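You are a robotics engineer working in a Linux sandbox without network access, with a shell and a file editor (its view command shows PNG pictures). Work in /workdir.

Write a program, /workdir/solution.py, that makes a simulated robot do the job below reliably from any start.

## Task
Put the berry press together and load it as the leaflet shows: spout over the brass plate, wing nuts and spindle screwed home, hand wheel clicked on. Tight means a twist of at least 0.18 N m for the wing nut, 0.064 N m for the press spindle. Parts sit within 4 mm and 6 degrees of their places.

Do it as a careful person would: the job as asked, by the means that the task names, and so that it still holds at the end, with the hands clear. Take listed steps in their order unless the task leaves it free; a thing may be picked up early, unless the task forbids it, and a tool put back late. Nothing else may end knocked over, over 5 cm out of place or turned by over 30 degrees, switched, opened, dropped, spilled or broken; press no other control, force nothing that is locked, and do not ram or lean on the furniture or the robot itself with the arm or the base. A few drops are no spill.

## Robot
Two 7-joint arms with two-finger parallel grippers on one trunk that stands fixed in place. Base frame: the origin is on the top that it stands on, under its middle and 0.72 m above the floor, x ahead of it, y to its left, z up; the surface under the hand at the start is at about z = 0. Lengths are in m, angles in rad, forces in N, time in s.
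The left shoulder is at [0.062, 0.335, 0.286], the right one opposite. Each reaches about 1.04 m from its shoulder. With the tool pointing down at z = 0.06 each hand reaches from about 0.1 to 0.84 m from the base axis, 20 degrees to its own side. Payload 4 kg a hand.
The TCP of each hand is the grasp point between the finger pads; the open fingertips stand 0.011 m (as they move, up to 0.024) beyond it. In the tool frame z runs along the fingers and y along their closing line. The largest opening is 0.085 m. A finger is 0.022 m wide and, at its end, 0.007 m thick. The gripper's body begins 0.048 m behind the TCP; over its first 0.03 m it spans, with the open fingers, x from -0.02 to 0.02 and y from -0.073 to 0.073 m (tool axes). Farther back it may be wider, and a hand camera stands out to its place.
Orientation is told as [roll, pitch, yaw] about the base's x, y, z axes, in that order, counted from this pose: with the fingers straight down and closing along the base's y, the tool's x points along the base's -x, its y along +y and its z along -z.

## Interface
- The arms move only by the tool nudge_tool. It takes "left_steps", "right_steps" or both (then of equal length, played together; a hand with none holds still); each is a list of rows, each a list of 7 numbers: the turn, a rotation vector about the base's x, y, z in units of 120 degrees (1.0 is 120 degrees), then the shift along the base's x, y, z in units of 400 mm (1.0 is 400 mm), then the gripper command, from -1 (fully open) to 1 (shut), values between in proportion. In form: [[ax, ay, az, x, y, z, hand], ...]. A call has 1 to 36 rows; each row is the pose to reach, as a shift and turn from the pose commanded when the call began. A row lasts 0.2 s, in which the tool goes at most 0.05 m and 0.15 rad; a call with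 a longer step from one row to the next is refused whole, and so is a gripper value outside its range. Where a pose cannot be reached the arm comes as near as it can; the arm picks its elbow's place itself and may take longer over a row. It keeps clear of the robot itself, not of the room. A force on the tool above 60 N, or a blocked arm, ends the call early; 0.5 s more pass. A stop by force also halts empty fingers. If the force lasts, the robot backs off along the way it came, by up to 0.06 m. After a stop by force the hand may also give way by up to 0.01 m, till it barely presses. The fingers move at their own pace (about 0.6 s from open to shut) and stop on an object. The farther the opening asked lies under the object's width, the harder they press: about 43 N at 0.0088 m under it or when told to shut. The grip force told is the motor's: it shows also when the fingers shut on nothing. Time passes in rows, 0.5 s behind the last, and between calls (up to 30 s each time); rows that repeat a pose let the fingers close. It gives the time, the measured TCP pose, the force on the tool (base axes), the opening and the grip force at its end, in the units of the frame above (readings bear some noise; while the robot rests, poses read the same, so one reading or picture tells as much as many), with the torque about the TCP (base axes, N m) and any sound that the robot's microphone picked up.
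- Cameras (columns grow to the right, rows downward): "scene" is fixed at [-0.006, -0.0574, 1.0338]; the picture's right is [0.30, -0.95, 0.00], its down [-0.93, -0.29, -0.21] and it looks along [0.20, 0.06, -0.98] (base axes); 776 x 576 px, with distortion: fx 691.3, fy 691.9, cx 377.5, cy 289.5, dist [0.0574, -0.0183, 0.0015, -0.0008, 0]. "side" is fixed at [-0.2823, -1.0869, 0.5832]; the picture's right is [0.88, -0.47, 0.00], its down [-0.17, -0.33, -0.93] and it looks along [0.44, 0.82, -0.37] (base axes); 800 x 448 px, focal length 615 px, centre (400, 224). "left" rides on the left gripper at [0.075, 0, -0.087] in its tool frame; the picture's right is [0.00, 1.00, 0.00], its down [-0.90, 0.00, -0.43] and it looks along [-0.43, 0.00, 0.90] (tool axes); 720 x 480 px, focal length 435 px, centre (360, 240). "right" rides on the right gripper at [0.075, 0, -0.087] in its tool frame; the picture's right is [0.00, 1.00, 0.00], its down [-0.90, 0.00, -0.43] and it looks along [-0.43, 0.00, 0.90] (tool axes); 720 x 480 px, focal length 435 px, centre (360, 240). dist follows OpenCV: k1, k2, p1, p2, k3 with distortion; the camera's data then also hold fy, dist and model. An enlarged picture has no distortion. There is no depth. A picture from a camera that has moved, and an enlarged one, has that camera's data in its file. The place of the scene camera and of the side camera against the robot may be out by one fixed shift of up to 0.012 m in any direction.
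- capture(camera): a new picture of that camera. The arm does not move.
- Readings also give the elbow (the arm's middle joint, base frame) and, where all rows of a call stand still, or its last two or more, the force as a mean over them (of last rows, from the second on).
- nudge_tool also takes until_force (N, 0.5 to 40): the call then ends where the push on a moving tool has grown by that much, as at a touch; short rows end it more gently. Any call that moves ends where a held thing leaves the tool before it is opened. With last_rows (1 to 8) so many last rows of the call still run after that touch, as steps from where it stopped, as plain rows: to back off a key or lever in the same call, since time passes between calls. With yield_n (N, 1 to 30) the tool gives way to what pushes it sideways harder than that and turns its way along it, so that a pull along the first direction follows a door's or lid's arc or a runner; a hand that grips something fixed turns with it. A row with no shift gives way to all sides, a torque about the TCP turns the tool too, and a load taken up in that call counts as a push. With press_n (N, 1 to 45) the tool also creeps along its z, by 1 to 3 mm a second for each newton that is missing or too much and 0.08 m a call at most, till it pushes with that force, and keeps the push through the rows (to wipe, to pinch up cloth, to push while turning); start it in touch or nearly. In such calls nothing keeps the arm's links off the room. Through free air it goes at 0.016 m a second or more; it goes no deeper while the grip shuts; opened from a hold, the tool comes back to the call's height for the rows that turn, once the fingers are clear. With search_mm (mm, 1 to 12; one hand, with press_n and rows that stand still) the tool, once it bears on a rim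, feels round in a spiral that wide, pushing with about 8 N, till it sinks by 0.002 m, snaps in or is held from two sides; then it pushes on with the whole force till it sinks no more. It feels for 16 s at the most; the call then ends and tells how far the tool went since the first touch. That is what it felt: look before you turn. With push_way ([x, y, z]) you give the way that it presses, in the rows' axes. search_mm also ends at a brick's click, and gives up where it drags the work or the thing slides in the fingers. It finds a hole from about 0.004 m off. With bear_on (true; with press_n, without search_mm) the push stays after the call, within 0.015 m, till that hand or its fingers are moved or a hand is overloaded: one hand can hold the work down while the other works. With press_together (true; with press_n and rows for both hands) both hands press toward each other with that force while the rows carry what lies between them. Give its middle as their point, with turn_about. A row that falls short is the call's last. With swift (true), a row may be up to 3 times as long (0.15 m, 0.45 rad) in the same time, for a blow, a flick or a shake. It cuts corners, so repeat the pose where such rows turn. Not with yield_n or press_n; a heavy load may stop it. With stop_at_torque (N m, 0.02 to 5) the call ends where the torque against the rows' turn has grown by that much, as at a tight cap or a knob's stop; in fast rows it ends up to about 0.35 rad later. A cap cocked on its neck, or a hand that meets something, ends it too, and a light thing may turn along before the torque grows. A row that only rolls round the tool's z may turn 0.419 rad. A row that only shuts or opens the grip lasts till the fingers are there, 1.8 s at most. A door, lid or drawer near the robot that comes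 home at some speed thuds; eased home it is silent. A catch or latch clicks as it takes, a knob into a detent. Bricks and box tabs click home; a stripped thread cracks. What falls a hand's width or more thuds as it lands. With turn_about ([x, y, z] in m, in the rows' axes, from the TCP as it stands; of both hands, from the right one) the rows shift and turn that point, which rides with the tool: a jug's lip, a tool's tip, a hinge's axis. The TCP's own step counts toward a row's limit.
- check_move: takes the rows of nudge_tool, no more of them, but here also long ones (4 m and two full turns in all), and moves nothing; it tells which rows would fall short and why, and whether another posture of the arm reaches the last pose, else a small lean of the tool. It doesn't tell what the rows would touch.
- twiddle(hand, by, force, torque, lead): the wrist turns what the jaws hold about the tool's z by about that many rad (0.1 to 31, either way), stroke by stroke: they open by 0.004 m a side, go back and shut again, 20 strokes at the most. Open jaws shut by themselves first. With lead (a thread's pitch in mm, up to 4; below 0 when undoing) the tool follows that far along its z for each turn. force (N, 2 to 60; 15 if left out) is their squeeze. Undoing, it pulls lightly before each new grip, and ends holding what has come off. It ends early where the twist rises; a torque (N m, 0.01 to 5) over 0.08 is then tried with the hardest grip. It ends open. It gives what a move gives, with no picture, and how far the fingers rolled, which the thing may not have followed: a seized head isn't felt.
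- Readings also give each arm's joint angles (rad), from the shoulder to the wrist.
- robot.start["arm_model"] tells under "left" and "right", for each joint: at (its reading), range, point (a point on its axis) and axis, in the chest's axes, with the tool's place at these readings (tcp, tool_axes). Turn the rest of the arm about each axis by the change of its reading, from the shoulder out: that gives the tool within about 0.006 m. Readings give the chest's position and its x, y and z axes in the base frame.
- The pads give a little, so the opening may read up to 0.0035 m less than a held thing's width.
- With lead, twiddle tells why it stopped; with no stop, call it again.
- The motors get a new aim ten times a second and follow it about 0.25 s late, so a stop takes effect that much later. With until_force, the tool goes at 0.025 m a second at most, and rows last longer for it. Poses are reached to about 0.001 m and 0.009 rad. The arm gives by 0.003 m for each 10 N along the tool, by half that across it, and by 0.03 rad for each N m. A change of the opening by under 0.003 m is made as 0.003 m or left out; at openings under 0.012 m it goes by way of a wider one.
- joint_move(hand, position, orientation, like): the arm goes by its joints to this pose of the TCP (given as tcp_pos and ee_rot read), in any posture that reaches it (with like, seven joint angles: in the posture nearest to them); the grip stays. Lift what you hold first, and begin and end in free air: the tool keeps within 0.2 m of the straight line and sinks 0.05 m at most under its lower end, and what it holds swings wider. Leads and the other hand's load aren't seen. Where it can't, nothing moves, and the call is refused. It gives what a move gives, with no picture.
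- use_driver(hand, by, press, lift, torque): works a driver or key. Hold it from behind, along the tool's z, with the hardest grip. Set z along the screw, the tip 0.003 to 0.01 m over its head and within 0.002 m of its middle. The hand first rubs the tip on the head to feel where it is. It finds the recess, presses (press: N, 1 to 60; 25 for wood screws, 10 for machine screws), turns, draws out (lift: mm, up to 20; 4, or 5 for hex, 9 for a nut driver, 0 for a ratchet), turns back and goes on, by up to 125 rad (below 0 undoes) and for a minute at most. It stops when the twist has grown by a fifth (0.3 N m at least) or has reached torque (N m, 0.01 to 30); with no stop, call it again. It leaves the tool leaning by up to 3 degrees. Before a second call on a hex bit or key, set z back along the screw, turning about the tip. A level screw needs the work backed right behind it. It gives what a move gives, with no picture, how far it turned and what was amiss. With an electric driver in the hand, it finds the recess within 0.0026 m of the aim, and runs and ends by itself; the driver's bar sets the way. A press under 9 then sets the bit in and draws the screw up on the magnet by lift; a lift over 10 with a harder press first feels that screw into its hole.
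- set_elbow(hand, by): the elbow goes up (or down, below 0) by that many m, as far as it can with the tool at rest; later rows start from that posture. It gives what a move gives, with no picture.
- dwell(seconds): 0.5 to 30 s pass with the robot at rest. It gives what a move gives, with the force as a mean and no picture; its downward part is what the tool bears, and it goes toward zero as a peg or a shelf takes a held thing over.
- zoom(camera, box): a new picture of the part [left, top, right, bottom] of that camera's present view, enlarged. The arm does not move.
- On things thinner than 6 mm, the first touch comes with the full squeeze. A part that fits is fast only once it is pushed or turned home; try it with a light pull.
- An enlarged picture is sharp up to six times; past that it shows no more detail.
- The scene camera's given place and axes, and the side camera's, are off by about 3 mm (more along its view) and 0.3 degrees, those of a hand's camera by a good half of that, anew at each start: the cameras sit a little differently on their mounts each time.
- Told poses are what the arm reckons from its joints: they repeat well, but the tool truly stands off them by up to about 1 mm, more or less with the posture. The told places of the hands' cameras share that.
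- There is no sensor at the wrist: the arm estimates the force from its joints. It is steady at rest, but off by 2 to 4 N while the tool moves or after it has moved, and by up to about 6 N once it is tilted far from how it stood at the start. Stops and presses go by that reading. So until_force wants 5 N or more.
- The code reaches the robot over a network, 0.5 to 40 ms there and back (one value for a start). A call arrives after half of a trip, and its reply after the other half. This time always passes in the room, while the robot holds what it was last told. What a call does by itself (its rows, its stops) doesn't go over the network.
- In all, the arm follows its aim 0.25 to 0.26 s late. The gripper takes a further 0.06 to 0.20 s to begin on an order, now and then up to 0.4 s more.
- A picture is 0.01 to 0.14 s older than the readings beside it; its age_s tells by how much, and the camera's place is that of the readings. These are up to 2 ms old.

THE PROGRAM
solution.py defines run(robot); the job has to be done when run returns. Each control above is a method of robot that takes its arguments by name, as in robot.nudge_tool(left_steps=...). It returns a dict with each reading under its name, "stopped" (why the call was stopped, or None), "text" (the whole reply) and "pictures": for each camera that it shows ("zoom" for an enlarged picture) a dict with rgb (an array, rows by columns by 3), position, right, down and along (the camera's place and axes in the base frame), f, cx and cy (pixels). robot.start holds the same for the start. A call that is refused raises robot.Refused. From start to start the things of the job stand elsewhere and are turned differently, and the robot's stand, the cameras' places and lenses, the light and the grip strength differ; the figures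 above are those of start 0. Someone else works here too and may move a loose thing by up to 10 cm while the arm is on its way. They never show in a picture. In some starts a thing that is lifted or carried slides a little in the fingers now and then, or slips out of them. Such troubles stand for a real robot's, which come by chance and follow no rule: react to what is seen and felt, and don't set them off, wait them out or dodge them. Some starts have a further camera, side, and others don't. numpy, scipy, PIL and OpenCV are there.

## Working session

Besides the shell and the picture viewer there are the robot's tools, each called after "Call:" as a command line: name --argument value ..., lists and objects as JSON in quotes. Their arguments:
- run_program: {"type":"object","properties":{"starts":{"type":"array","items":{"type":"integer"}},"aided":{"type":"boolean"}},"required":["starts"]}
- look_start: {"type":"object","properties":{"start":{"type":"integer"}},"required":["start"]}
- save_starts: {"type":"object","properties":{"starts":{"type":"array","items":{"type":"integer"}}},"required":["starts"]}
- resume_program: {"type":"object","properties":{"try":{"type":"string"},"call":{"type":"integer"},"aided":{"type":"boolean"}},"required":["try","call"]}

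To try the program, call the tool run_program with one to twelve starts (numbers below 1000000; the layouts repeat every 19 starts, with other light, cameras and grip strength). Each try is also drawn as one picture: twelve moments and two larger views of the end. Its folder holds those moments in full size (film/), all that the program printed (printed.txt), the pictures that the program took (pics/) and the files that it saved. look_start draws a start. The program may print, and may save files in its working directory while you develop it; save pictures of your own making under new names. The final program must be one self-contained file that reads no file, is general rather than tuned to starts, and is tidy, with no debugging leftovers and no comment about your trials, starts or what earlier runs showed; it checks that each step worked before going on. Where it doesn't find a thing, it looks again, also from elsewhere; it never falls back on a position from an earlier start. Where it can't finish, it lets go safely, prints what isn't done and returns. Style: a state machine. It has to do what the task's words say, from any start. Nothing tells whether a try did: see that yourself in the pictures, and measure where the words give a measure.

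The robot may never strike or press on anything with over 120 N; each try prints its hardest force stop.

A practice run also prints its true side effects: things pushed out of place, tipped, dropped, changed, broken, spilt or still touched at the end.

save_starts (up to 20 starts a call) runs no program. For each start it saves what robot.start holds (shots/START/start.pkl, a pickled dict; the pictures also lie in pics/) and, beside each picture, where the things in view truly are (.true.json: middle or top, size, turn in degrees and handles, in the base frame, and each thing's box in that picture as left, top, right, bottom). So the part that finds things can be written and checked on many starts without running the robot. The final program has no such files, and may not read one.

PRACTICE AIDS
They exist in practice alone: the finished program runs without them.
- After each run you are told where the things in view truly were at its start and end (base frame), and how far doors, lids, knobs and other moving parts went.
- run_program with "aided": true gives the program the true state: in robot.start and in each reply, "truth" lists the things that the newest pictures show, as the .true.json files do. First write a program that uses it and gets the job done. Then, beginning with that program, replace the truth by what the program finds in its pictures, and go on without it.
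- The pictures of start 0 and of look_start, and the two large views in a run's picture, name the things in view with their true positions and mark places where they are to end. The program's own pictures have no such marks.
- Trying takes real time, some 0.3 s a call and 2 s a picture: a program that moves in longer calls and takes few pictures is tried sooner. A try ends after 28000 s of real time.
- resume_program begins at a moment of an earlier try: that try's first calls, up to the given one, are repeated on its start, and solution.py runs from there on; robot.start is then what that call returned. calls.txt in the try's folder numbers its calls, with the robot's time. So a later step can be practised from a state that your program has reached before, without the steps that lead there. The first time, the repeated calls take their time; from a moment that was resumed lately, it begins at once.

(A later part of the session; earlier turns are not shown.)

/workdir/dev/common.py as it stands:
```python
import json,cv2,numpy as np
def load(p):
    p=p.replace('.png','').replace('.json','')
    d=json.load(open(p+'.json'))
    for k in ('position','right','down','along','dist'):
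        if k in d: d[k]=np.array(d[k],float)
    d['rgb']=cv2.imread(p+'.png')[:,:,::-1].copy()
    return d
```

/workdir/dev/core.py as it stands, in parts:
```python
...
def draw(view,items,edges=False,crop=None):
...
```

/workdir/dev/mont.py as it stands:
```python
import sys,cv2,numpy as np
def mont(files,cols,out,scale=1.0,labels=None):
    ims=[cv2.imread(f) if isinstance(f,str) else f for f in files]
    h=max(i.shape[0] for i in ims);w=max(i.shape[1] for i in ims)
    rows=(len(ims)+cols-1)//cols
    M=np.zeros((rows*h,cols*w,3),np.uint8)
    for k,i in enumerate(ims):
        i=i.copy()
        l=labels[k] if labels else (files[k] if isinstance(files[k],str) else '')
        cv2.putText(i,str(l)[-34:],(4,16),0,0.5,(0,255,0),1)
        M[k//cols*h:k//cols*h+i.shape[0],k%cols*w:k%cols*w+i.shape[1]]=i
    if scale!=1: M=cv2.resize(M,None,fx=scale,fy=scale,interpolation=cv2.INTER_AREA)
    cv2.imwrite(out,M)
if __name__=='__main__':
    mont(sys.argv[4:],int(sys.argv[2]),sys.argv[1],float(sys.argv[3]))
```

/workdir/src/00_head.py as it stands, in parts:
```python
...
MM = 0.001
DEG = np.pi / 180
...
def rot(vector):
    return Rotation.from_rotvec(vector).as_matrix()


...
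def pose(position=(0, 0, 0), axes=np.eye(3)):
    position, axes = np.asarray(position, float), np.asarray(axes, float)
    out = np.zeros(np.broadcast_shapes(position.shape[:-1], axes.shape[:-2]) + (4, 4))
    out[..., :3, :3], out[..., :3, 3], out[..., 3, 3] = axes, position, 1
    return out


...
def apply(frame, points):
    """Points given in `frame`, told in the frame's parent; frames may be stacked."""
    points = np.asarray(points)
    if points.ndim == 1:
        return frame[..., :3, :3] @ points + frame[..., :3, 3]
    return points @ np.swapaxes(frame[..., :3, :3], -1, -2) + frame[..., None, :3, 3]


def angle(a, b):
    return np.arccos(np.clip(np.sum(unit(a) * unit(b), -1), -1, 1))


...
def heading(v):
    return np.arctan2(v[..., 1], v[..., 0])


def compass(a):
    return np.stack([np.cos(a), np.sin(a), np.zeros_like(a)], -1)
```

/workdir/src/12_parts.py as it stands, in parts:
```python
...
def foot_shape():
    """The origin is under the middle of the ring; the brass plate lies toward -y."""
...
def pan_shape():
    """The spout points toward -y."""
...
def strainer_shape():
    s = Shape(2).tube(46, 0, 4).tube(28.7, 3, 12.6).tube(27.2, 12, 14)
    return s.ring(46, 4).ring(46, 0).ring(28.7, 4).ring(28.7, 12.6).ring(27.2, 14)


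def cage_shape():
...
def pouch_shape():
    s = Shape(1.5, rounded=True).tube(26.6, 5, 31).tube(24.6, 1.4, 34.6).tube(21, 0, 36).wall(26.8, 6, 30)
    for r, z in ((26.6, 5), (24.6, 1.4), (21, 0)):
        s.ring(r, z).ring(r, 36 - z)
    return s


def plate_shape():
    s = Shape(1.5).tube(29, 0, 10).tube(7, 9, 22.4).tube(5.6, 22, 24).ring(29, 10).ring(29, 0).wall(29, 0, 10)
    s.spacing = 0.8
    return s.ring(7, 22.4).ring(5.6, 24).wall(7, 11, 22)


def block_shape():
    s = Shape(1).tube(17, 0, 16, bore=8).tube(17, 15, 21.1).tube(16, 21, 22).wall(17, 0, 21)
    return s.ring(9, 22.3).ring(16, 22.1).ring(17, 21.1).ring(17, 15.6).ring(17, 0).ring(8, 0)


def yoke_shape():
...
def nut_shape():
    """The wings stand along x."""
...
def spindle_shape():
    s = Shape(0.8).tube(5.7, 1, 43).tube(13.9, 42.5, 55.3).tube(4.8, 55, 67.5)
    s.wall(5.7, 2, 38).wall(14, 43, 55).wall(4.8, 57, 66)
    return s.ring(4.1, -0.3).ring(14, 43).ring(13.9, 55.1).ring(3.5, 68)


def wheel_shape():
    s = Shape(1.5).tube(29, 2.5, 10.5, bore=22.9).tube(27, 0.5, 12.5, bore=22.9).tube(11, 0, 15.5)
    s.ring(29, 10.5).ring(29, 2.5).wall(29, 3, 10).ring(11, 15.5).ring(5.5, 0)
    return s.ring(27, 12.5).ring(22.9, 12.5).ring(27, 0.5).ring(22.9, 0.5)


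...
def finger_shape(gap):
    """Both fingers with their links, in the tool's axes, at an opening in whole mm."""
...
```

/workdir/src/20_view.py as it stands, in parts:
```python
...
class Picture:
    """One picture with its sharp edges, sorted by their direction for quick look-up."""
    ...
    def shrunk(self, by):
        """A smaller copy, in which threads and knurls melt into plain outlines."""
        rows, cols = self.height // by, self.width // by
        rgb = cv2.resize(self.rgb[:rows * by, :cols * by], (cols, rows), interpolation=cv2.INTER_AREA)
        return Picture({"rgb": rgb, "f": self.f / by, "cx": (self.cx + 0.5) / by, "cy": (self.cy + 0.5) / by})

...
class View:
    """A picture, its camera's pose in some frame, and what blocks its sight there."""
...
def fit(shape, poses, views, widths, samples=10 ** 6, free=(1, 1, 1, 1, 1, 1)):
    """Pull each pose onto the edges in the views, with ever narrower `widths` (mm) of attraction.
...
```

```bash
cd /workdir && cat src/30_arm.py dev/debug.py dev/core.py && tail -70 solution.py
```

```text
# ----------------------------------------------------------------------------
# The arms
# ----------------------------------------------------------------------------

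DOWN = np.diag([-1.0, 1.0, -1.0])
CAMERA_MOUNT = pose((0.075, 0, -0.087), rot(-25.46 * DEG * Y) @ rot(90 * DEG * Z))
CAMERA_F, CAMERA_WIDTH, CAMERA_HEIGHT = 435, 720, 480
WIDE_OPEN = 85       # mm


class Setback(Exception):
    """A step did not work; the state machine decides how to go on."""


def tool_axes(yaw, lean=0.0, lean_to=None):
    """Fingers down with the camera on the side `yaw`, then the wrist leant toward `lean_to`."""
    lean_to = yaw if lean_to is None else lean_to
    return rot(lean * compass(lean_to + np.pi / 2)) @ rot((yaw + np.pi) * Z) @ DOWN


def between(start, goal, shares, extra_roll=0.0):
    """Poses on the way from start to goal: a straight line, a swing of the fingers and a roll about them."""
    shares = np.asarray(shares, float)[:, None]
    tilt = swing(start[:3, 2], goal[:3, 2])
    roll = rotvec((rot(tilt) @ start[:3, :3]).T @ goal[:3, :3])[2] + extra_roll
    axes = rot(shares * tilt) @ start[:3, :3] @ rot(shares * roll * Z)
    return pose(start[:3, 3] + shares * (goal[:3, 3] - start[:3, 3]), axes)


def stepped(poses, shift=0.04, swivel=0.13):
    """The way through the poses, without the first, cut into steps no longer than given."""
    steps = []
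    for a, b in zip(poses[:-1], poses[1:]):
        count = int(max(np.linalg.norm(b[:3, 3] - a[:3, 3]) / shift, np.linalg.norm(rotvec(inv(a) @ b)) / swivel)) + 1
        steps.extend(between(a, b, np.arange(1, count + 1) / count))
    return np.array(steps)


class Chain:
    """The joints of one arm, to foresee its postures."""

    def __init__(self, model, chest):
        self.at, self.limits = np.array(model["at"]), np.array(model["range"])
        self.points, self.axes = apply(chest, model["point"]), unit(model["axis"]) @ chest[:3, :3].T
        self.tool = chest @ pose(model["tcp"], rot(rotvec(np.array(model["tool_axes"]).T)))
        self.spins = np.cross(np.eye(3), self.axes[:, None])
        self.shoulder = self.points[1]
        corners = np.vstack([self.points[[1, 3, 5]], self.tool[:3, 3]])
        self.upper, self.fore, self.hand = np.linalg.norm(np.diff(corners, axis=0), axis=1)

    def forward(self, joints):
        change = (joints - self.at)[:, None, None]
        turns = np.eye(3) + np.sin(change) * self.spins + (1 - np.cos(change)) * self.spins @ self.spins
        links = pose(self.points - (turns @ self.points[..., None])[..., 0], turns)
        links = np.array(list(itertools.accumulate(links, np.matmul)))
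        points = (links[:, :3, :3] @ self.points[..., None])[..., 0] + links[:, :3, 3]
        return links[-1] @ self.tool, points, (links[:, :3, :3] @ self.axes[..., None])[..., 0]

    def follow(self, joints, tools):
        """The last joint angles, and elbow and wrist along the way, as the tool runs through the poses.

        None where a joint would come to its end.
        """
        bends = []
        room = np.minimum(0.04, np.minimum(joints - self.limits[:, 0], self.limits[:, 1] - joints) - 0.02)
        for goal in tools:
            for _ in range(8):
                tool, points, axes = self.forward(joints)
                error = np.r_[goal[:3, 3] - tool[:3, 3], np.cross(tool[:3, :3].T, goal[:3, :3].T).sum(0) / 2]
                if np.abs(error).max() < 0.004:
                    break
                jacobian = np.vstack([np.cross(axes, tool[:3, 3] - points).T, axes.T])
                joints = joints + jacobian.T @ np.linalg.solve(jacobian @ jacobian.T + 2e-4 * np.eye(6), error)
            else:
                return None
            if np.any(joints < self.limits[:, 0] + room) or np.any(joints > self.limits[:, 1] - room):
                return None
            bends.append(points[[3, 5]])
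        return joints, np.array(bends)

    def strain(self, tools):
        """How awkward each tool pose is with the elbow up: near 0 for easy, 1 near a joint's end, else infinite."""
        reach = tools[..., :3, 3] - self.hand * tools[..., :3, 2] - self.shoulder
        span, out = np.linalg.norm(reach, axis=-1), unit(reach)
        bend = np.arccos(np.clip((span ** 2 - self.upper ** 2 - self.fore ** 2) / (2 * self.upper * self.fore), -1, 1))
        rise = np.arctan2(self.fore * np.sin(bend), self.upper + self.fore * np.cos(bend))[..., None]
        hinge = unit(np.cross(Z, out))
        forearm = unit(reach - self.upper * (np.cos(rise) * out + np.sin(rise) * np.cross(out, hinge)))
        fingers = tools[..., :3, 2]
        middle = unit(forearm + fingers)
        hinge = hinge - 2 * middle * np.sum(middle * hinge, -1, keepdims=True)
        roll, wrist = angle(hinge, -tools[..., :3, 1]), angle(forearm, fingers)
        room = np.minimum.reduce([2.5 - bend, 0.4 * (bend - 0.4), 2.0 - wrist, 0.4 * (2.9 - roll), out[..., 0] + 0.2])
        return np.where(room > 0, np.exp(-np.maximum(room, 0) / 0.12) + 0.06 * roll, np.inf)


class Link:
    """The line to the robot, with the newest readings."""

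    def __init__(self, robot):
        self.robot, self.readings = robot, robot.start

    def call(self, control, **arguments):
        try:
            reply = getattr(self.robot, control)(**arguments)
        except self.robot.Refused as refusal:
            raise Setback(f"{control} was refused: {refusal}") from refusal
        if "left_tcp_pos" in reply:
            self.readings = reply
        return reply


class Arm:
    """One arm with its hand and camera."""

    def __init__(self, link, name, scene):
        start = link.robot.start
        self.link, self.name, self.scene = link, name, scene
        self.side = 1 if name == "left" else -1
        self.chain = Chain(start["arm_model"][name], pose(start["chest position"], np.array(start["chest axes"]).T))
        self.rest = pose((0.43, 0.47 * self.side, 0.38), tool_axes(0.35 * self.side))
        self.mount = CAMERA_MOUNT
        self.asked_gap = WIDE_OPEN
        self.held = None          # the part in the fingers
        self.in_hand = None       # its pose in the tool's axes

    # Readings

    def reading(self, what):
        return np.array(self.link.readings[f"{self.name}_{what}"], float)

    @property
    def tool(self):
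        return pose(self.reading("tcp_pos"), Rotation.from_euler("xyz", self.reading("ee_rot")).as_matrix() @ DOWN)

    @property
    def gap(self):
        return float(self.reading("finger_gap")) / MM

    def hand_solids(self):
        solids = [(finger_shape(round(self.gap)), self.tool), (PALM, self.tool)]
        return solids + [(self.held.shape, self.tool @ self.in_hand)] if self.held else solids

    def arm_solids(self):
        shoulder, elbow, wrist = self.chain.forward(self.reading("joint angles"))[1][[1, 3, 5]]
        return [(UPPER_ARM, pose(shoulder, rot(swing(Z, elbow - shoulder)))),
                (FOREARM, pose(elbow, rot(swing(Z, wrist - elbow))))]

    # Plain moves

    def _rows(self, start, tools):
        turns = rotvec(tools[:, :3, :3] @ start[:3, :3].T) / (120 * DEG)
        grip = np.full(len(tools), np.clip(1 - 2 * self.asked_gap / WIDE_OPEN, -1, 1))
        return {f"{self.name}_steps": np.column_stack([turns, (tools[:, :3, 3] - start[:3, 3]) / 0.4, grip]).tolist()}

    def run(self, tools, **options):
        """Play the poses as rows. Gives why the arm was stopped, or None."""
        start = self.tool
        for chunk in np.array_split(np.asarray(tools), (len(tools) + 35) // 36):
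            while len(chunk):
                far = np.flatnonzero(np.linalg.norm(rotvec(inv(start) @ chunk), axis=1) > 2.9)
                now, chunk = np.split(chunk, [far[0] if len(far) else len(chunk)])
                stopped = self.link.call("nudge_tool", **self._rows(start, now), **options)["stopped"]
                if stopped:
                    return stopped
                start = now[-1]
        return None

    def line(self, *goals, speed=0.1, **options):
        """Go straight through the goals, at `speed` m/s."""
        return self.run(stepped([self.tool, *goals], speed * 0.2, min(0.13, 0.03 + speed)), **options)

    def settle(self, goal):
        """Go to a pose close by and correct what error remains."""
        for _ in range(3):
            error = inv(goal) @ self.tool
            if np.linalg.norm(error[:3, 3]) < 0.3 * MM and np.linalg.norm(rotvec(error)) < 0.006:
                return
            self.line(goal, goal, speed=0.05)

    def grip(self, gap):
        self.asked_gap = gap
        self.run([self.tool])

    def release(self, gap):
        """Open the fingers; what they held is taken to be where it was let go."""
        if self.held:
            self.held.pose = self.tool @ self.in_hand
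        self.held = self.in_hand = None
        self.grip(gap)

    # Planned moves

    def body_points(self, gap=None, loaded=True):
        """Points on the hand, and on what it holds, in the tool's axes."""
        points = [finger_shape(round(self.gap if gap is None else gap)).surface, PALM.surface]
        if self.held and loaded:
            points.append(apply(self.in_hand, self.held.shape.surface))
        return np.vstack(points)

    def _clear_way(self, tools, bends):
        """Whether hand and forearm keep well clear, or near the ends as clear as they are there."""
        room = self.scene.room(self, tools, self.body_points()[::3])
        travelled = np.r_[0, np.cumsum(np.linalg.norm(np.diff(tools[:, :3, 3], axis=0), axis=1))]
        need = np.minimum(room[0] + 0.1 * travelled, room[-1] + 0.1 * (travelled[-1] - travelled)) - 0.004
        forearm = bends[:, :1] + np.linspace(0.3, 1, 8)[:, None] * (bends[:, 1:] - bends[:, :1])
        return (np.all(room >= np.minimum(need, 0.02))
                and self.scene.room(self, pose()[None], forearm.reshape(-1, 3), far=0.07)[0] > 0.06)

    def reaches(self, tools):
        """Whether the robot finds every pose of this way in reach."""
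        some = np.unique(np.linspace(0, len(tools) - 1, 36).round().astype(int))
        return "fall short" not in self.link.call("check_move", **self._rows(self.tool, tools[some]))["text"]

    def route(self, goal, then=()):
        """A clear way to the goal from which the arm can go on straight through `then`, or None."""
        start, joints = self.tool, self.reading("joint angles")
        roll = rotvec((rot(swing(start[:3, 2], goal[:3, 2])) @ start[:3, :3]).T @ goal[:3, :3])[2]
        heights = [0] + [z for z in (0.14, 0.2, 0.26, 0.34, 0.42) if z > min(start[2, 3], goal[2, 3]) + 0.02]
        ways = []
        for extra, height in itertools.product((0, -np.copysign(2 * np.pi, roll)), heights):
            ends = [pose(Z * max(0, height - end[2, 3])) @ end for end in (start, goal)]
            count = int(max(abs(roll + extra) / 0.3, np.linalg.norm(goal[:3, 3] - start[:3, 3]) / 0.15)) + 2
            middle = list(between(*ends, np.linspace(0, 1, count), extra))
            way = stepped([start] + middle + [goal] if height else middle)
            posture = self.chain.follow(joints, way)
            onward = stepped([goal, *then]) if len(then) else way[:0]
            if posture and self.chain.follow(posture[0], onward):
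                ways.append((len(way) + 15 * np.abs(posture[0][[4, 6]]).sum(), way, onward, posture[1]))
        for _, way, onward, bends in sorted(ways, key=lambda entry: entry[0]):
            if self._clear_way(np.concatenate([[start], stepped([start, *way], 0.02)]), bends):
                if self.reaches(np.concatenate([way, onward])):
                    return way
        return None

    def travel(self, way):
        stopped = self.run(np.concatenate([way, way[-1:]]))
        if stopped or np.linalg.norm(self.tool[:3, 3] - way[-1][:3, 3]) > 0.008:
            raise Setback(f"the {self.name} arm did not arrive ({stopped})")

    def go(self, goal, then=()):
        """Travel to the goal if there is a way; tells whether there was."""
        way = self.route(goal, then)
        if way is not None:
            self.travel(way)
        return way is not None

    def rise(self, height):
        """Straight up, as far toward `height` as the arm gets."""
        way = stepped([self.tool, pose(Z * max(0, height - self.tool[2, 3])) @ self.tool], 0.03)
        while len(way) and not self.chain.follow(self.reading("joint angles"), way):
            way = way[:-1]
        if len(way):
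            self.run(way)

    def park(self):
        """Go to the resting pose, out of the other arm's way, with the elbow up and the wrist unwound."""
        def away():
            return np.abs(self.tool - self.rest).max() > 0.02

        if away() and not self.go(self.rest):
            self.rise(self.rest[2, 3])
        easy = np.array([-0.35, 0.1, 0, 1.55, 0, 1.5, 0])
        if away() or np.abs(self.reading("joint angles") - easy).max() > 0.7:
            self.link.call("joint_move", hand=self.name, position=self.rest[:3, 3].tolist(), like=easy.tolist(),
                           orientation=Rotation.from_matrix(self.rest[:3, :3] @ DOWN).as_euler("xyz").tolist())

    # The camera

    def look(self, at=None, radius=None):
        """A view from the hand's camera, enlarged about the point `at` if one is given."""
        camera = self.tool @ self.mount
        if at is None:
            data = self.link.call("capture", camera=self.name)["pictures"][self.name]
        else:
            x, y, depth = apply(inv(camera), at)
            depth = max(depth, 0.03)
            half = np.clip(CAMERA_F * radius / depth, 40, CAMERA_HEIGHT / 2) * np.array([1.5, 1])
            size = np.array([CAMERA_WIDTH, CAMERA_HEIGHT])
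            middle = np.clip(size / 2 + CAMERA_F * np.array([x, y]) / depth, half, size - half)
            box = np.r_[middle - half, middle + half].round().astype(int).tolist()
            data = self.link.call("zoom", camera=self.name, box=box)["pictures"]["zoom"]
        return View(Picture(data), camera, self.hand_solids()[:1])

    def calibrate(self):
        """Find how the camera sits on the hand from where it sees the finger pads."""
        views = [self.look(apply(self.tool, (0, side * 0.046, -0.008)), 0.022) for side in (-1, 1)]
        views = [View(view.picture, CAMERA_MOUNT) for view in views]
        pads = pad_shape(self.gap)
        starts = pose(list(itertools.product((-3 * MM, 0, 3 * MM), repeat=3)))
        found, scores = fit(pads, starts, views, (3, 2, 1.5, 1, 1, 0.5, 0.5, 0.3), 200, free=(0, 0, 0, 1, 1, 1))
        found, scores = fit(pads, found[[scores.argmax()]], views, (0.5, 0.5, 0.3, 0.3) + (0.15,) * 8)
        good = scores[0] > 0.6 and np.linalg.norm(rotvec(found[0])) < 1.5 * DEG
        if good:
            self.mount = inv(found[0]) @ CAMERA_MOUNT
        return good


class Thing:
    """Something on the table, and where it was last seen."""

    def __init__(self, name, shape):
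        self.name, self.shape, self.pose = name, shape, None

    @property
    def centre(self):
        return apply(self.pose, self.shape.centre)


class Scene:
    """Everything that a hand has to keep clear of."""

    def __init__(self, link, things):
        self.things = things
        self.arms = {name: Arm(link, name, self) for name in HANDS}

    def solids(self, without=()):
        """The things that lie where they were last seen, as shapes with poses."""
        without = [*without, *(arm.held for arm in self.arms.values())]
        return [(t.shape, t.pose) for t in self.things if t.pose is not None and t not in without]

    def room(self, arm, tools, points, without=(), far=0.03, other_arm=True):
        """For each tool pose, how far the points (in the tool's axes) stay from everything, up to `far`."""
        solids = self.solids(without) + [(MAST, pose())]
        solids += [(COLUMN, pose(a.chain.shoulder * [1, 1, 0])) for a in self.arms.values()]
        if other_arm:
            other = self.arms[OTHER[arm.name]]
            solids += other.hand_solids() + other.arm_solids()
        world = apply(tools, points)
        return np.minimum(clearance(world, solids, far), world[..., 2].min(1))


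def clearance(points, solids, far=0.03):
    """For each set of points, how far it stays from the solids, up to `far`."""
    room = np.full(len(points), far)
    low, high = points.min(1) - far, points.max(1) + far
    for shape, at in solids:
        corners = apply(at, shape.corners)
        sets = np.flatnonzero(np.all((low < corners.max(0)) & (high > corners.min(0)), axis=1))
        local = apply(inv(at), points[sets])
        near = np.all((local > shape.corners.min(0) - far) & (local < shape.corners.max(0) + far), axis=2)
        if near.any():
            np.minimum.at(room, sets[np.nonzero(near)[0]], shape.distance(local[near]))
    return room



# ---- development only ----
import pickle,time,os
np.set_printoptions(precision=4,suppress=True,linewidth=200)
LOG=[];VIEWS=[];TAG=['']
_call=Link.call
def _logged(self,control,**a):
    try: r=_call(self,control,**a)
    except Setback as e: LOG.append((control,a,{'refused':str(e)}));print('REFUSED',e);raise
    LOG.append((control,a,{k:v for k,v in r.items() if k!='pictures'}))
    if control in('nudge_tool','twiddle','joint_move','dwell','check_move'):
        extra=[l for l in r['text'].split('\n') if not l.startswith(('left_','right_','left joints','right joints','chest','time','every row'))]
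        if extra: print('  #',len(LOG),control,extra)
    return r
Link.call=_logged
_look=Arm.look
def _looked(self,*a,**k):
    v=_look(self,*a,**k);v.picture.n=len(VIEWS);VIEWS.append(dict(tag=TAG[0],arm=self.name,camera=v.camera,tool=self.tool,gap=self.gap,call=len(LOG),at=a,in_hand=self.in_hand,things={t.name:t.pose for t in self.scene.things}));return v
Arm.look=_looked
def dump(robot): pickle.dump(({a:b for a,b in robot.start.items() if a!='pictures'},LOG,VIEWS),open('log.pkl','wb'))
def fmt(T): return f"{(T[:3,3]/MM).round(1)} tilt {angle(T[:3,2],Z)/DEG:.1f} yaw {heading(T[:3,0])/DEG:.1f}"
import sys,glob,json,pickle,time
sys.path.insert(0,'/workdir/dev')
from common import load
from mont import mont
for _f in sorted(glob.glob('/workdir/src/*.py')): exec(compile(open(_f).read(),_f,'exec'))
np.set_printoptions(precision=3,suppress=True,linewidth=200)
def draw(view,items,edges=False,crop=None):
    im=view.picture.rgb[:,:,::-1].copy(); k=1;o=np.zeros(2)
    if crop:
        sh,T=items[0]; u,v,d=view.project(apply(T,sh.centre)); r=sh.radius*1.35*view.picture.f/d; k=crop/2/r; o=np.array([u-r,v-r])
        im=cv2.warpAffine(im,np.array([[k,0,-k*o[0]],[0,k,-k*o[1]]]),(crop,crop),flags=cv2.INTER_CUBIC)
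    if edges:
        for e in (view.picture.edges[1:]-o)*k: cv2.circle(im,(int(e[0]+.5),int(e[1]+.5)),0,(255,200,0),-1)
    for sh,T in items:
        P,c=view.sight(sh,T[None],np.arange(len(sh.points))); u,v,_=view.project(apply(T,P[0][c[0]]))
        for a,b in zip((u-o[0])*k,(v-o[1])*k):
            if abs(a)<3000 and abs(b)<3000: cv2.circle(im,(int(a*16),int(b*16)),16,(0,255,0),-1,cv2.LINE_AA,4)
    return im
        solids = self.solids(without) + [(MAST, pose())]
        solids += [(COLUMN, pose(a.chain.shoulder * [1, 1, 0])) for a in self.arms.values()]
        if other_arm:
            other = self.arms[OTHER[arm.name]]
            solids += other.hand_solids() + other.arm_solids()
        world = apply(tools, points)
        return np.minimum(clearance(world, solids, far), world[..., 2].min(1))


def clearance(points, solids, far=0.03):
    """For each set of points, how far it stays from the solids, up to `far`."""
    room = np.full(len(points), far)
    low, high = points.min(1) - far, points.max(1) + far
    for shape, at in solids:
        corners = apply(at, shape.corners)
        sets = np.flatnonzero(np.all((low < corners.max(0)) & (high > corners.min(0)), axis=1))
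        local = apply(inv(at), points[sets])
        near = np.all((local > shape.corners.min(0) - far) & (local < shape.corners.max(0) + far), axis=2)
        if near.any():
            np.minimum.at(room, sets[np.nonzero(near)[0]], shape.distance(local[near]))
    return room



# ---- development only ----
import pickle,time,os
np.set_printoptions(precision=4,suppress=True,linewidth=200)
LOG=[];VIEWS=[];TAG=['']
_call=Link.call
def _logged(self,control,**a):
    try: r=_call(self,control,**a)
    except Setback as e: LOG.append((control,a,{'refused':str(e)}));print('REFUSED',e);raise
    LOG.append((control,a,{k:v for k,v in r.items() if k!='pictures'}))
    if control in('nudge_tool','twiddle','joint_move','dwell','check_move'):
        extra=[l for l in r['text'].split('\n') if not l.startswith(('left_','right_','left joints','right joints','chest','time','every row'))]
        if extra: print('  #',len(LOG),control,extra)
    return r
Link.call=_logged
_look=Arm.look
def _looked(self,*a,**k):
    v=_look(self,*a,**k);v.picture.n=len(VIEWS);VIEWS.append(dict(tag=TAG[0],arm=self.name,camera=v.camera,tool=self.tool,gap=self.gap,call=len(LOG),at=a,in_hand=self.in_hand,things={t.name:t.pose for t in self.scene.things}));return v
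Arm.look=_looked
def dump(robot): pickle.dump(({a:b for a,b in robot.start.items() if a!='pictures'},LOG,VIEWS),open('log.pkl','wb'))
def fmt(T): return f"{(T[:3,3]/MM).round(1)} tilt {angle(T[:3,2],Z)/DEG:.1f} yaw {heading(T[:3,0])/DEG:.1f}"
def run(robot):
  try:
    t0=time.time();link=Link(robot);foot=Thing('foot',foot_shape());leaf=Thing('leaflet',leaflet_shape());scene=Scene(link,[foot,leaf])
    T=robot.start['truth']
    for t in T:
        if t['name']=='press foot': foot.pose=pose([*t['centre'][:2],0],rot(Z*t['yaw']*DEG))@pose(Y*.007)
        if 'leaflet' in t['name']: leaf.pose=pose([*t['centre'][:2],0],rot(Z*(t['yaw']+90)*DEG))
    for arm in scene.arms.values(): arm.rise(.38);arm.park();print(arm.reading('joint angles'))
    for arm in scene.arms.values():
        TAG[0]='cal';print(arm.calibrate(),fmt(inv(CAMERA_MOUNT)@arm.mount));TAG[0]='survey'
        for x,y,lean in((.5,.44,10),(.38,.26,22),(.5,.08,10)):
            goal=pose((x,y*arm.side,.52),tool_axes(0,-lean*DEG))@pose(-CAMERA_MOUNT[:3,3])
            print(arm.go(goal));arm.look()
        for t in T:
            c=np.array(t['centre']);rad=np.linalg.norm(sorted(t['size'])[::2])/2+.008
            if 'berry press' in t['name'] or (c[1]>.1)!=(arm.side>0) and t['name']!='press foot':continue
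            TAG[0]=t['name'];d=max(.2,rad*3)
            C=np.array([pose(c,tool_axes(y*DEG,l*DEG))@pose(-CAMERA_MOUNT[:3,3]-d*rot(-15*DEG*Y)@Z) for l in(0,15,30) for y in range(0,360,20)])
            A,B=C@pose(Y*d*.35),C@pose(-Y*d*.35)
            cost=arm.chain.strain(A)+arm.chain.strain(B)+angle(C[:,:3,2],-Z)+.2*np.linalg.norm(rotvec(inv(arm.tool)@C),axis=1)
            for i in np.argsort(cost)[:10]:
                if scene.room(arm,np.array([A[i],C[i],B[i]]),arm.body_points()).min()>.015 and arm.go(A[i],[B[i]]):
                    arm.look(c,rad);arm.line(B[i],B[i],speed=.2);arm.look(c,rad);print(t['name'],i,arm.reading('joint angles'));break
            else: print('NO VIEW',t['name'])
        arm.park()
  finally: dump(robot);print('real',time.time()-t0,'cpu',time.process_time(),os.cpu_count())
```

```bash
cd /workdir && ls runs/006_start7 runs/006_start7/pics | head -80 && cat dev/common.py dev/mont.py && cat runs/006_start7/printed.txt | cut -c1-220 | head -40
```

```text
runs/006_start7:
calls.txt
film
film.png
log.pkl
pics
printed.txt
solution.py

runs/006_start7/pics:
000_left.json
000_left.png
000_right.json
000_right.png
000_scene.json
000_scene.png
000_side.json
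000_side.png
011_zoom.json
011_zoom.png
012_zoom.json
012_zoom.png
015_left.json
015_left.png
018_left.json
018_left.png
022_left.json
022_left.png
025_zoom.json
025_zoom.png
027_zoom.json
027_zoom.png
031_zoom.json
031_zoom.png
033_zoom.json
033_zoom.png
036_zoom.json
036_zoom.png
039_zoom.json
039_zoom.png
042_zoom.json
042_zoom.png
044_zoom.json
044_zoom.png
048_zoom.json
048_zoom.png
050_zoom.json
050_zoom.png
053_zoom.json
053_zoom.png
054_zoom.json
054_zoom.png
058_right.json
058_right.png
061_right.json
061_right.png
064_right.json
064_right.png
068_zoom.json
068_zoom.png
070_zoom.json
070_zoom.png
073_zoom.json
073_zoom.png
076_zoom.json
076_zoom.png
079_zoom.json
079_zoom.png
081_zoom.json
081_zoom.png
085_zoom.json
085_zoom.png
087_zoom.json
087_zoom.png
090_zoom.json
090_zoom.png
093_zoom.json
093_zoom.png
096_zoom.json
096_zoom.png
import json,cv2,numpy as np
def load(p):
    p=p.replace('.png','').replace('.json','')
    d=json.load(open(p+'.json'))
    for k in ('position','right','down','along','dist'):
        if k in d: d[k]=np.array(d[k],float)
    d['rgb']=cv2.imread(p+'.png')[:,:,::-1].copy()
    return d
import sys,cv2,numpy as np
def mont(files,cols,out,scale=1.0,labels=None):
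    ims=[cv2.imread(f) if isinstance(f,str) else f for f in files]
    h=max(i.shape[0] for i in ims);w=max(i.shape[1] for i in ims)
    rows=(len(ims)+cols-1)//cols
    M=np.zeros((rows*h,cols*w,3),np.uint8)
    for k,i in enumerate(ims):
        i=i.copy()
        l=labels[k] if labels else (files[k] if isinstance(files[k],str) else '')
        cv2.putText(i,str(l)[-34:],(4,16),0,0.5,(0,255,0),1)
        M[k//cols*h:k//cols*h+i.shape[0],k%cols*w:k%cols*w+i.shape[1]]=i
    if scale!=1: M=cv2.resize(M,None,fx=scale,fy=scale,interpolation=cv2.INTER_AREA)
    cv2.imwrite(out,M)
if __name__=='__main__':
    mont(sys.argv[4:],int(sys.argv[2]),sys.argv[1],float(sys.argv[3]))
[ 0.127  0.206  0.634  1.426 -0.124  1.546  0.152]
  # 5 check_move ['right hand would fall short: row 33, 34, 35, 36 (row 33: joint 6, 7 at its end (1 is at the shoulder); short by 0.007 m and 2.391 rad; another posture of the arm reaches the last pose)']
  # 6 check_move ['right hand would fall short: row 32, 33, 34, 35, 36 (row 32: joint 6, 7 at its end (1 is at the shoulder); short by 0.006 m and 2.513 rad; another posture of the arm reaches the last pose)']
[-0.258  0.192  0.136  1.41  -0.028  1.539  0.044]
True [-0.8 -0.4 -1.6] tilt 0.2 yaw -0.2
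True
True
True
press foot 0 [ 0.239  0.01  -0.002  1.801 -0.005  1.328 -0.243]
juice pan 0 [-0.276  0.236  0.182  2.208 -0.065  0.705  0.503]
strainer plate 36 [-0.065  0.457  0.173  2.208  0.044  0.998  0.202]
slatted cage 37 [-0.517  0.48   0.38   2.053  0.101  1.093  0.482]
hand wheel 1 [-0.567  0.377  0.25   2.082 -0.143  0.698  0.562]
True [-1.1  0.5 -1.2] tilt 0.2 yaw 0.0
True
True
True
press foot 3 [ 0.918  0.754 -0.827  0.887  0.531  1.674 -0.482]
berry pouch 20 [ 0.661  0.667 -0.806  1.817  0.34   1.068 -0.897]
press plate 38 [ 0.161  0.637 -0.834  2.101  0.335  1.143 -0.538]
thrust block 38 [ 0.393  0.724 -0.813  1.943  0.29   1.176 -0.674]
press yoke 2 [ 0.101  0.346 -0.972  1.995  0.344  0.969 -0.543]
wing nut 2 [ 0.632  0.609 -0.738  1.918  0.557  0.827 -0.97 ]
wing nut 3 [ 0.347  0.679 -0.853  1.857  0.644  0.909 -0.461]
press spindle 3 [-0.094  0.805 -0.846  1.6    0.675  1.042  0.099]
real 82.89040637016296 cpu 3.699270712 2
```

```bash
cd /workdir && python dev/mont.py view/a.png 3 0.8 runs/006_start7/pics/0{15,18,22}_left.png runs/006_start7/pics/0{58,61,64}_right.png runs/006_start7/pics/000_scene.png
```

```text
(no output)
```

View /workdir/view/a.png

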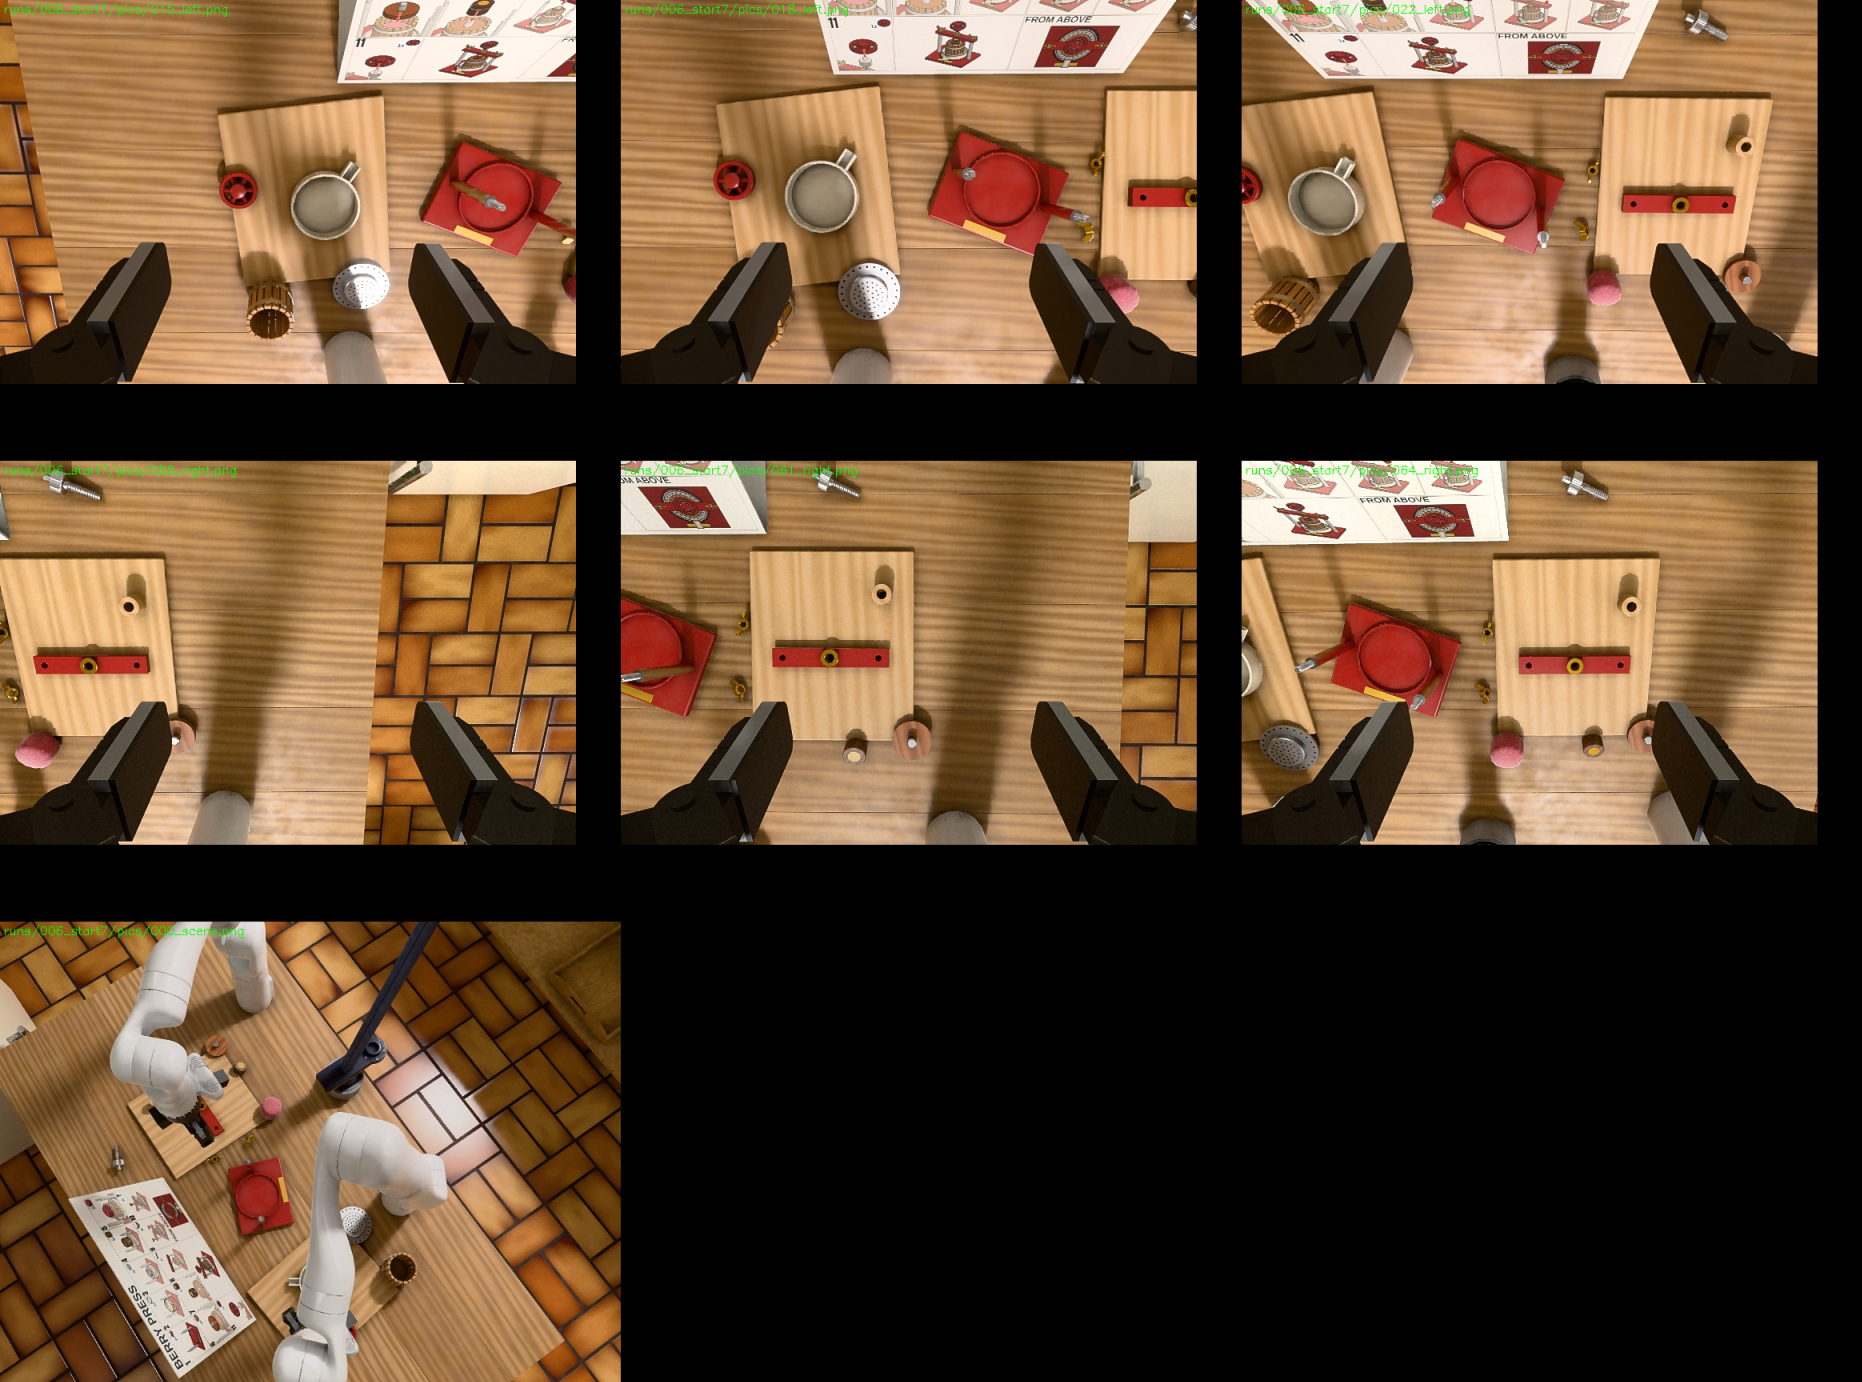

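```bash
cd /workdir && cat >> dev/core.py <<'EOF'
def load_run(d):
    start,LOG,VIEWS=pickle.load(open(d+'/log.pkl','rb'))
    pics=[p for p in sorted(glob.glob(d+'/pics/*.png'),key=lambda p:int(p.split('/')[-1].split('_')[0])) if '/000_' not in p]
    for v,p in zip(VIEWS,pics): v['file']=p
    return start,LOG,VIEWS
def mkview(v):
    return View(Picture(load(v['file'])),v['camera'],[(finger_shape(round(v['gap'])),v['tool'])])
def fmt(T): return f"{(T[:3,3]/MM).round(1)} tilt {angle(T[:3,2],Z)/DEG:.1f} yaw {heading(T[:3,0])/DEG:.1f}"
EOF
cat > dev/t3.py <<'EOF'
from core import *
SH={'press foot':foot_shape(),'juice pan':pan_shape(),'strainer plate':strainer_shape(),'slatted cage':cage_shape(),'berry pouch':pouch_shape(),'press plate':plate_shape(),'thrust block':block_shape(),'press yoke':yoke_shape(),'wing nut':nut_shape(),'press spindle':spindle_shape(),'hand wheel':wheel_shape()}
def orient(tilts,step,yaws):
    out=[]
    for t in tilts:
        n=max(1,round(360*np.sin(t*DEG)/step))
        for a in np.arange(n)*2*np.pi/n:
            for y in yaws: out.append(rot(compass(a)*t*DEG)@rot(Z*y*DEG))
    return np.array(out)
OR={'press foot':orient([0],30,range(0,360,15)),'juice pan':orient([0],30,range(0,360,10)),'press yoke':orient([0],30,range(0,180,10)),
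'wing nut':orient([0,30,60,90,120,150,180],35,range(0,180,30)),'press spindle':orient([0,70,90,105],20,[0])}
rng=np.random.default_rng(0);ims=[];lab=[]
for d in sys.argv[1:]:
    start,LOG,V=load_run(d)
    V=[v for v in V if v['tag'] in SH]
    for a,b in zip(V[::2],V[1::2]):
        n=a['tag'];sh=SH[n];c=np.array(a['at'][0]);t=[t for t in start['truth'] if t['name']==n and np.allclose(t['centre'],c)][0]
        t0=time.time();views=[mkview(a),mkview(b)]
        pix=np.linalg.norm(views[0].eye-c)/views[0].picture.f/MM
        by=max(1,round({'press spindle':.5,'berry pouch':.8,'slatted cage':.5}.get(n,.3)/pix))
        small=[View(v.picture.shrunk(by),v.camera,v.blockers) for v in views] if by>1 else views
        R=OR.get(n,orient([0,15,30,90,165,180],18,[0]))
        k=max(1,150//len(R));R=np.repeat(R,k,0)
        c0=c+rng.normal(0,.003,3)
        P=pose(c0+rng.normal(0,.002,(len(R),3))-R@sh.centre,R)
        P,s=fit(sh,P,small,(6,5,4,3,2,2,1.5,1),90)
        P=P[np.argsort(-s)[:25]]
        P,s=fit(sh,P,small,(2,1.5,1,1,.7,.5,.5),300)
        P=P[np.argsort(-s)[:6]]
        fine=small if n in('press spindle','berry pouch') else views
        P,s=fit(sh,P,fine,(.7,.5,.5,.3,.3,.3))
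        T=P[s.argmax()]
        print(f"{n:15s} pix {pix:.2f} s {s.max():.2f} err {((apply(T,sh.centre)-c)/MM).round(1)} tilt {angle(T[:3,2],Z)/DEG:.1f} true {t.get('tilt',0)} yaw {heading(T[:3,0])/DEG:.1f} {t['yaw']} {time.time()-t0:.1f}s")
        for v in views: ims.append(draw(v,[(sh,T)],crop=260));lab.append(f'{n} {s.max():.2f}')
mont(ims,8,'/workdir/view/a.png',labels=lab)
EOF
cd dev && python t3.py ../runs/006_start0 ../runs/006_start7
```

```text
press foot      pix 0.53 s 0.64 err [-0.3  0.7 -2.2] tilt 0.4 true 0 yaw -91.4 -92.0 0.2s
juice pan       pix 0.33 s 0.72 err [-0.  -0.6 -0.4] tilt 0.2 true 0 yaw 174.3 174.0 0.2s
strainer plate  pix 0.25 s 0.69 err [-0.4 -0.4  0.2] tilt 10.2 true 11 yaw -5.6 -17.0 0.2s
slatted cage    pix 0.25 s 0.63 err [ 0.2  0.  -0.5] tilt 0.1 true 0 yaw -2.8 26.0 0.2s
hand wheel      pix 0.17 s 0.84 err [ 0.5  0.5 -1.6] tilt 0.2 true 0 yaw 2.0 1.0 0.2s
press foot      pix 0.53 s 0.63 err [-0.4  0.7 -1.5] tilt 0.3 true 0 yaw -91.6 -92.0 0.2s
berry pouch     pix 0.18 s 0.63 err [-1.   0.5 -0.1] tilt 27.8 true 26 yaw -18.4 1.0 0.2s
press plate     pix 0.18 s 0.51 err [ 0.1 -0.1 -0.1] tilt 0.6 true 0 yaw 4.7 -87.0 0.2s
thrust block    pix 0.13 s 0.81 err [ 0.2  0.7 -0. ] tilt 0.2 true 0 yaw -4.2 135.0 0.2s
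press yoke      pix 0.42 s 0.76 err [ 0.   0.5 -0.8] tilt 0.7 true 0 yaw -7.7 172.0 0.2s
wing nut        pix 0.12 s 0.52 err [ 0.3  0.1 -0.6] tilt 2.3 true 0 yaw 2.4 4.0 0.3s
wing nut        pix 0.12 s 0.75 err [ 0.4 -0.4 -0.4] tilt 0.7 true 0 yaw 127.6 -52.0 0.3s
press spindle   pix 0.20 s 0.41 err [ 1.2 -0.6  0.2] tilt 99.6 true 97 yaw 92.1 -22.0 0.2s
press foot      pix 0.53 s 0.66 err [-0.3  0.5 -2.1] tilt 0.2 true 0 yaw -111.0 -111.0 0.2s
juice pan       pix 0.33 s 0.57 err [ 1.9  4.1 -0.4] tilt 0.1 true 0 yaw 76.9 56.0 0.2s
strainer plate  pix 0.25 s 0.66 err [  1.6   0.3 -10. ] tilt 171.5 true 9 yaw -0.6 -177.0 0.2s
slatted cage    pix 0.25 s 0.68 err [-0.2 -0.3 -1. ] tilt 9.2 true 9 yaw 2.4 35.0 0.2s
hand wheel      pix 0.17 s 0.86 err [ 0.  -0.1 -1.9] tilt 0.1 true 0 yaw -0.0 151.0 0.2s
press foot      pix 0.52 s 0.65 err [-0.5 -0.3 -0.9] tilt 0.1 true 0 yaw -111.3 -111.0 0.2s
berry pouch     pix 0.18 s 0.66 err [-0.6 -1.3 -1.5] tilt 20.5 true 18 yaw -7.3 54.0 0.2s
press plate     pix 0.18 s 0.61 err [-0.1 -0.1  0.5] tilt 0.5 true 0 yaw -7.3 -165.0 0.2s
thrust block    pix 0.13 s 0.72 err [-0.  -0.8  0.6] tilt 21.7 true 22 yaw 11.6 -169.0 0.2s
press yoke      pix 0.42 s 0.66 err [-0.6 -0.7  0.2] tilt 1.0 true 0 yaw 90.0 -90.0 0.2s
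wing nut        pix 0.12 s 0.66 err [ 0.2 -0.6 -0.3] tilt 122.6 true 122 yaw 22.7 -157.0 0.3s
wing nut        pix 0.12 s 0.38 err [-0.3 -0.3 -0.6] tilt 12.0 true 0 yaw 154.5 161.0 0.3s
press spindle   pix 0.20 s 0.35 err [ 0.8  1.3 -3. ] tilt 81.5 true 79 yaw -19.6 -18.0 0.2s
```

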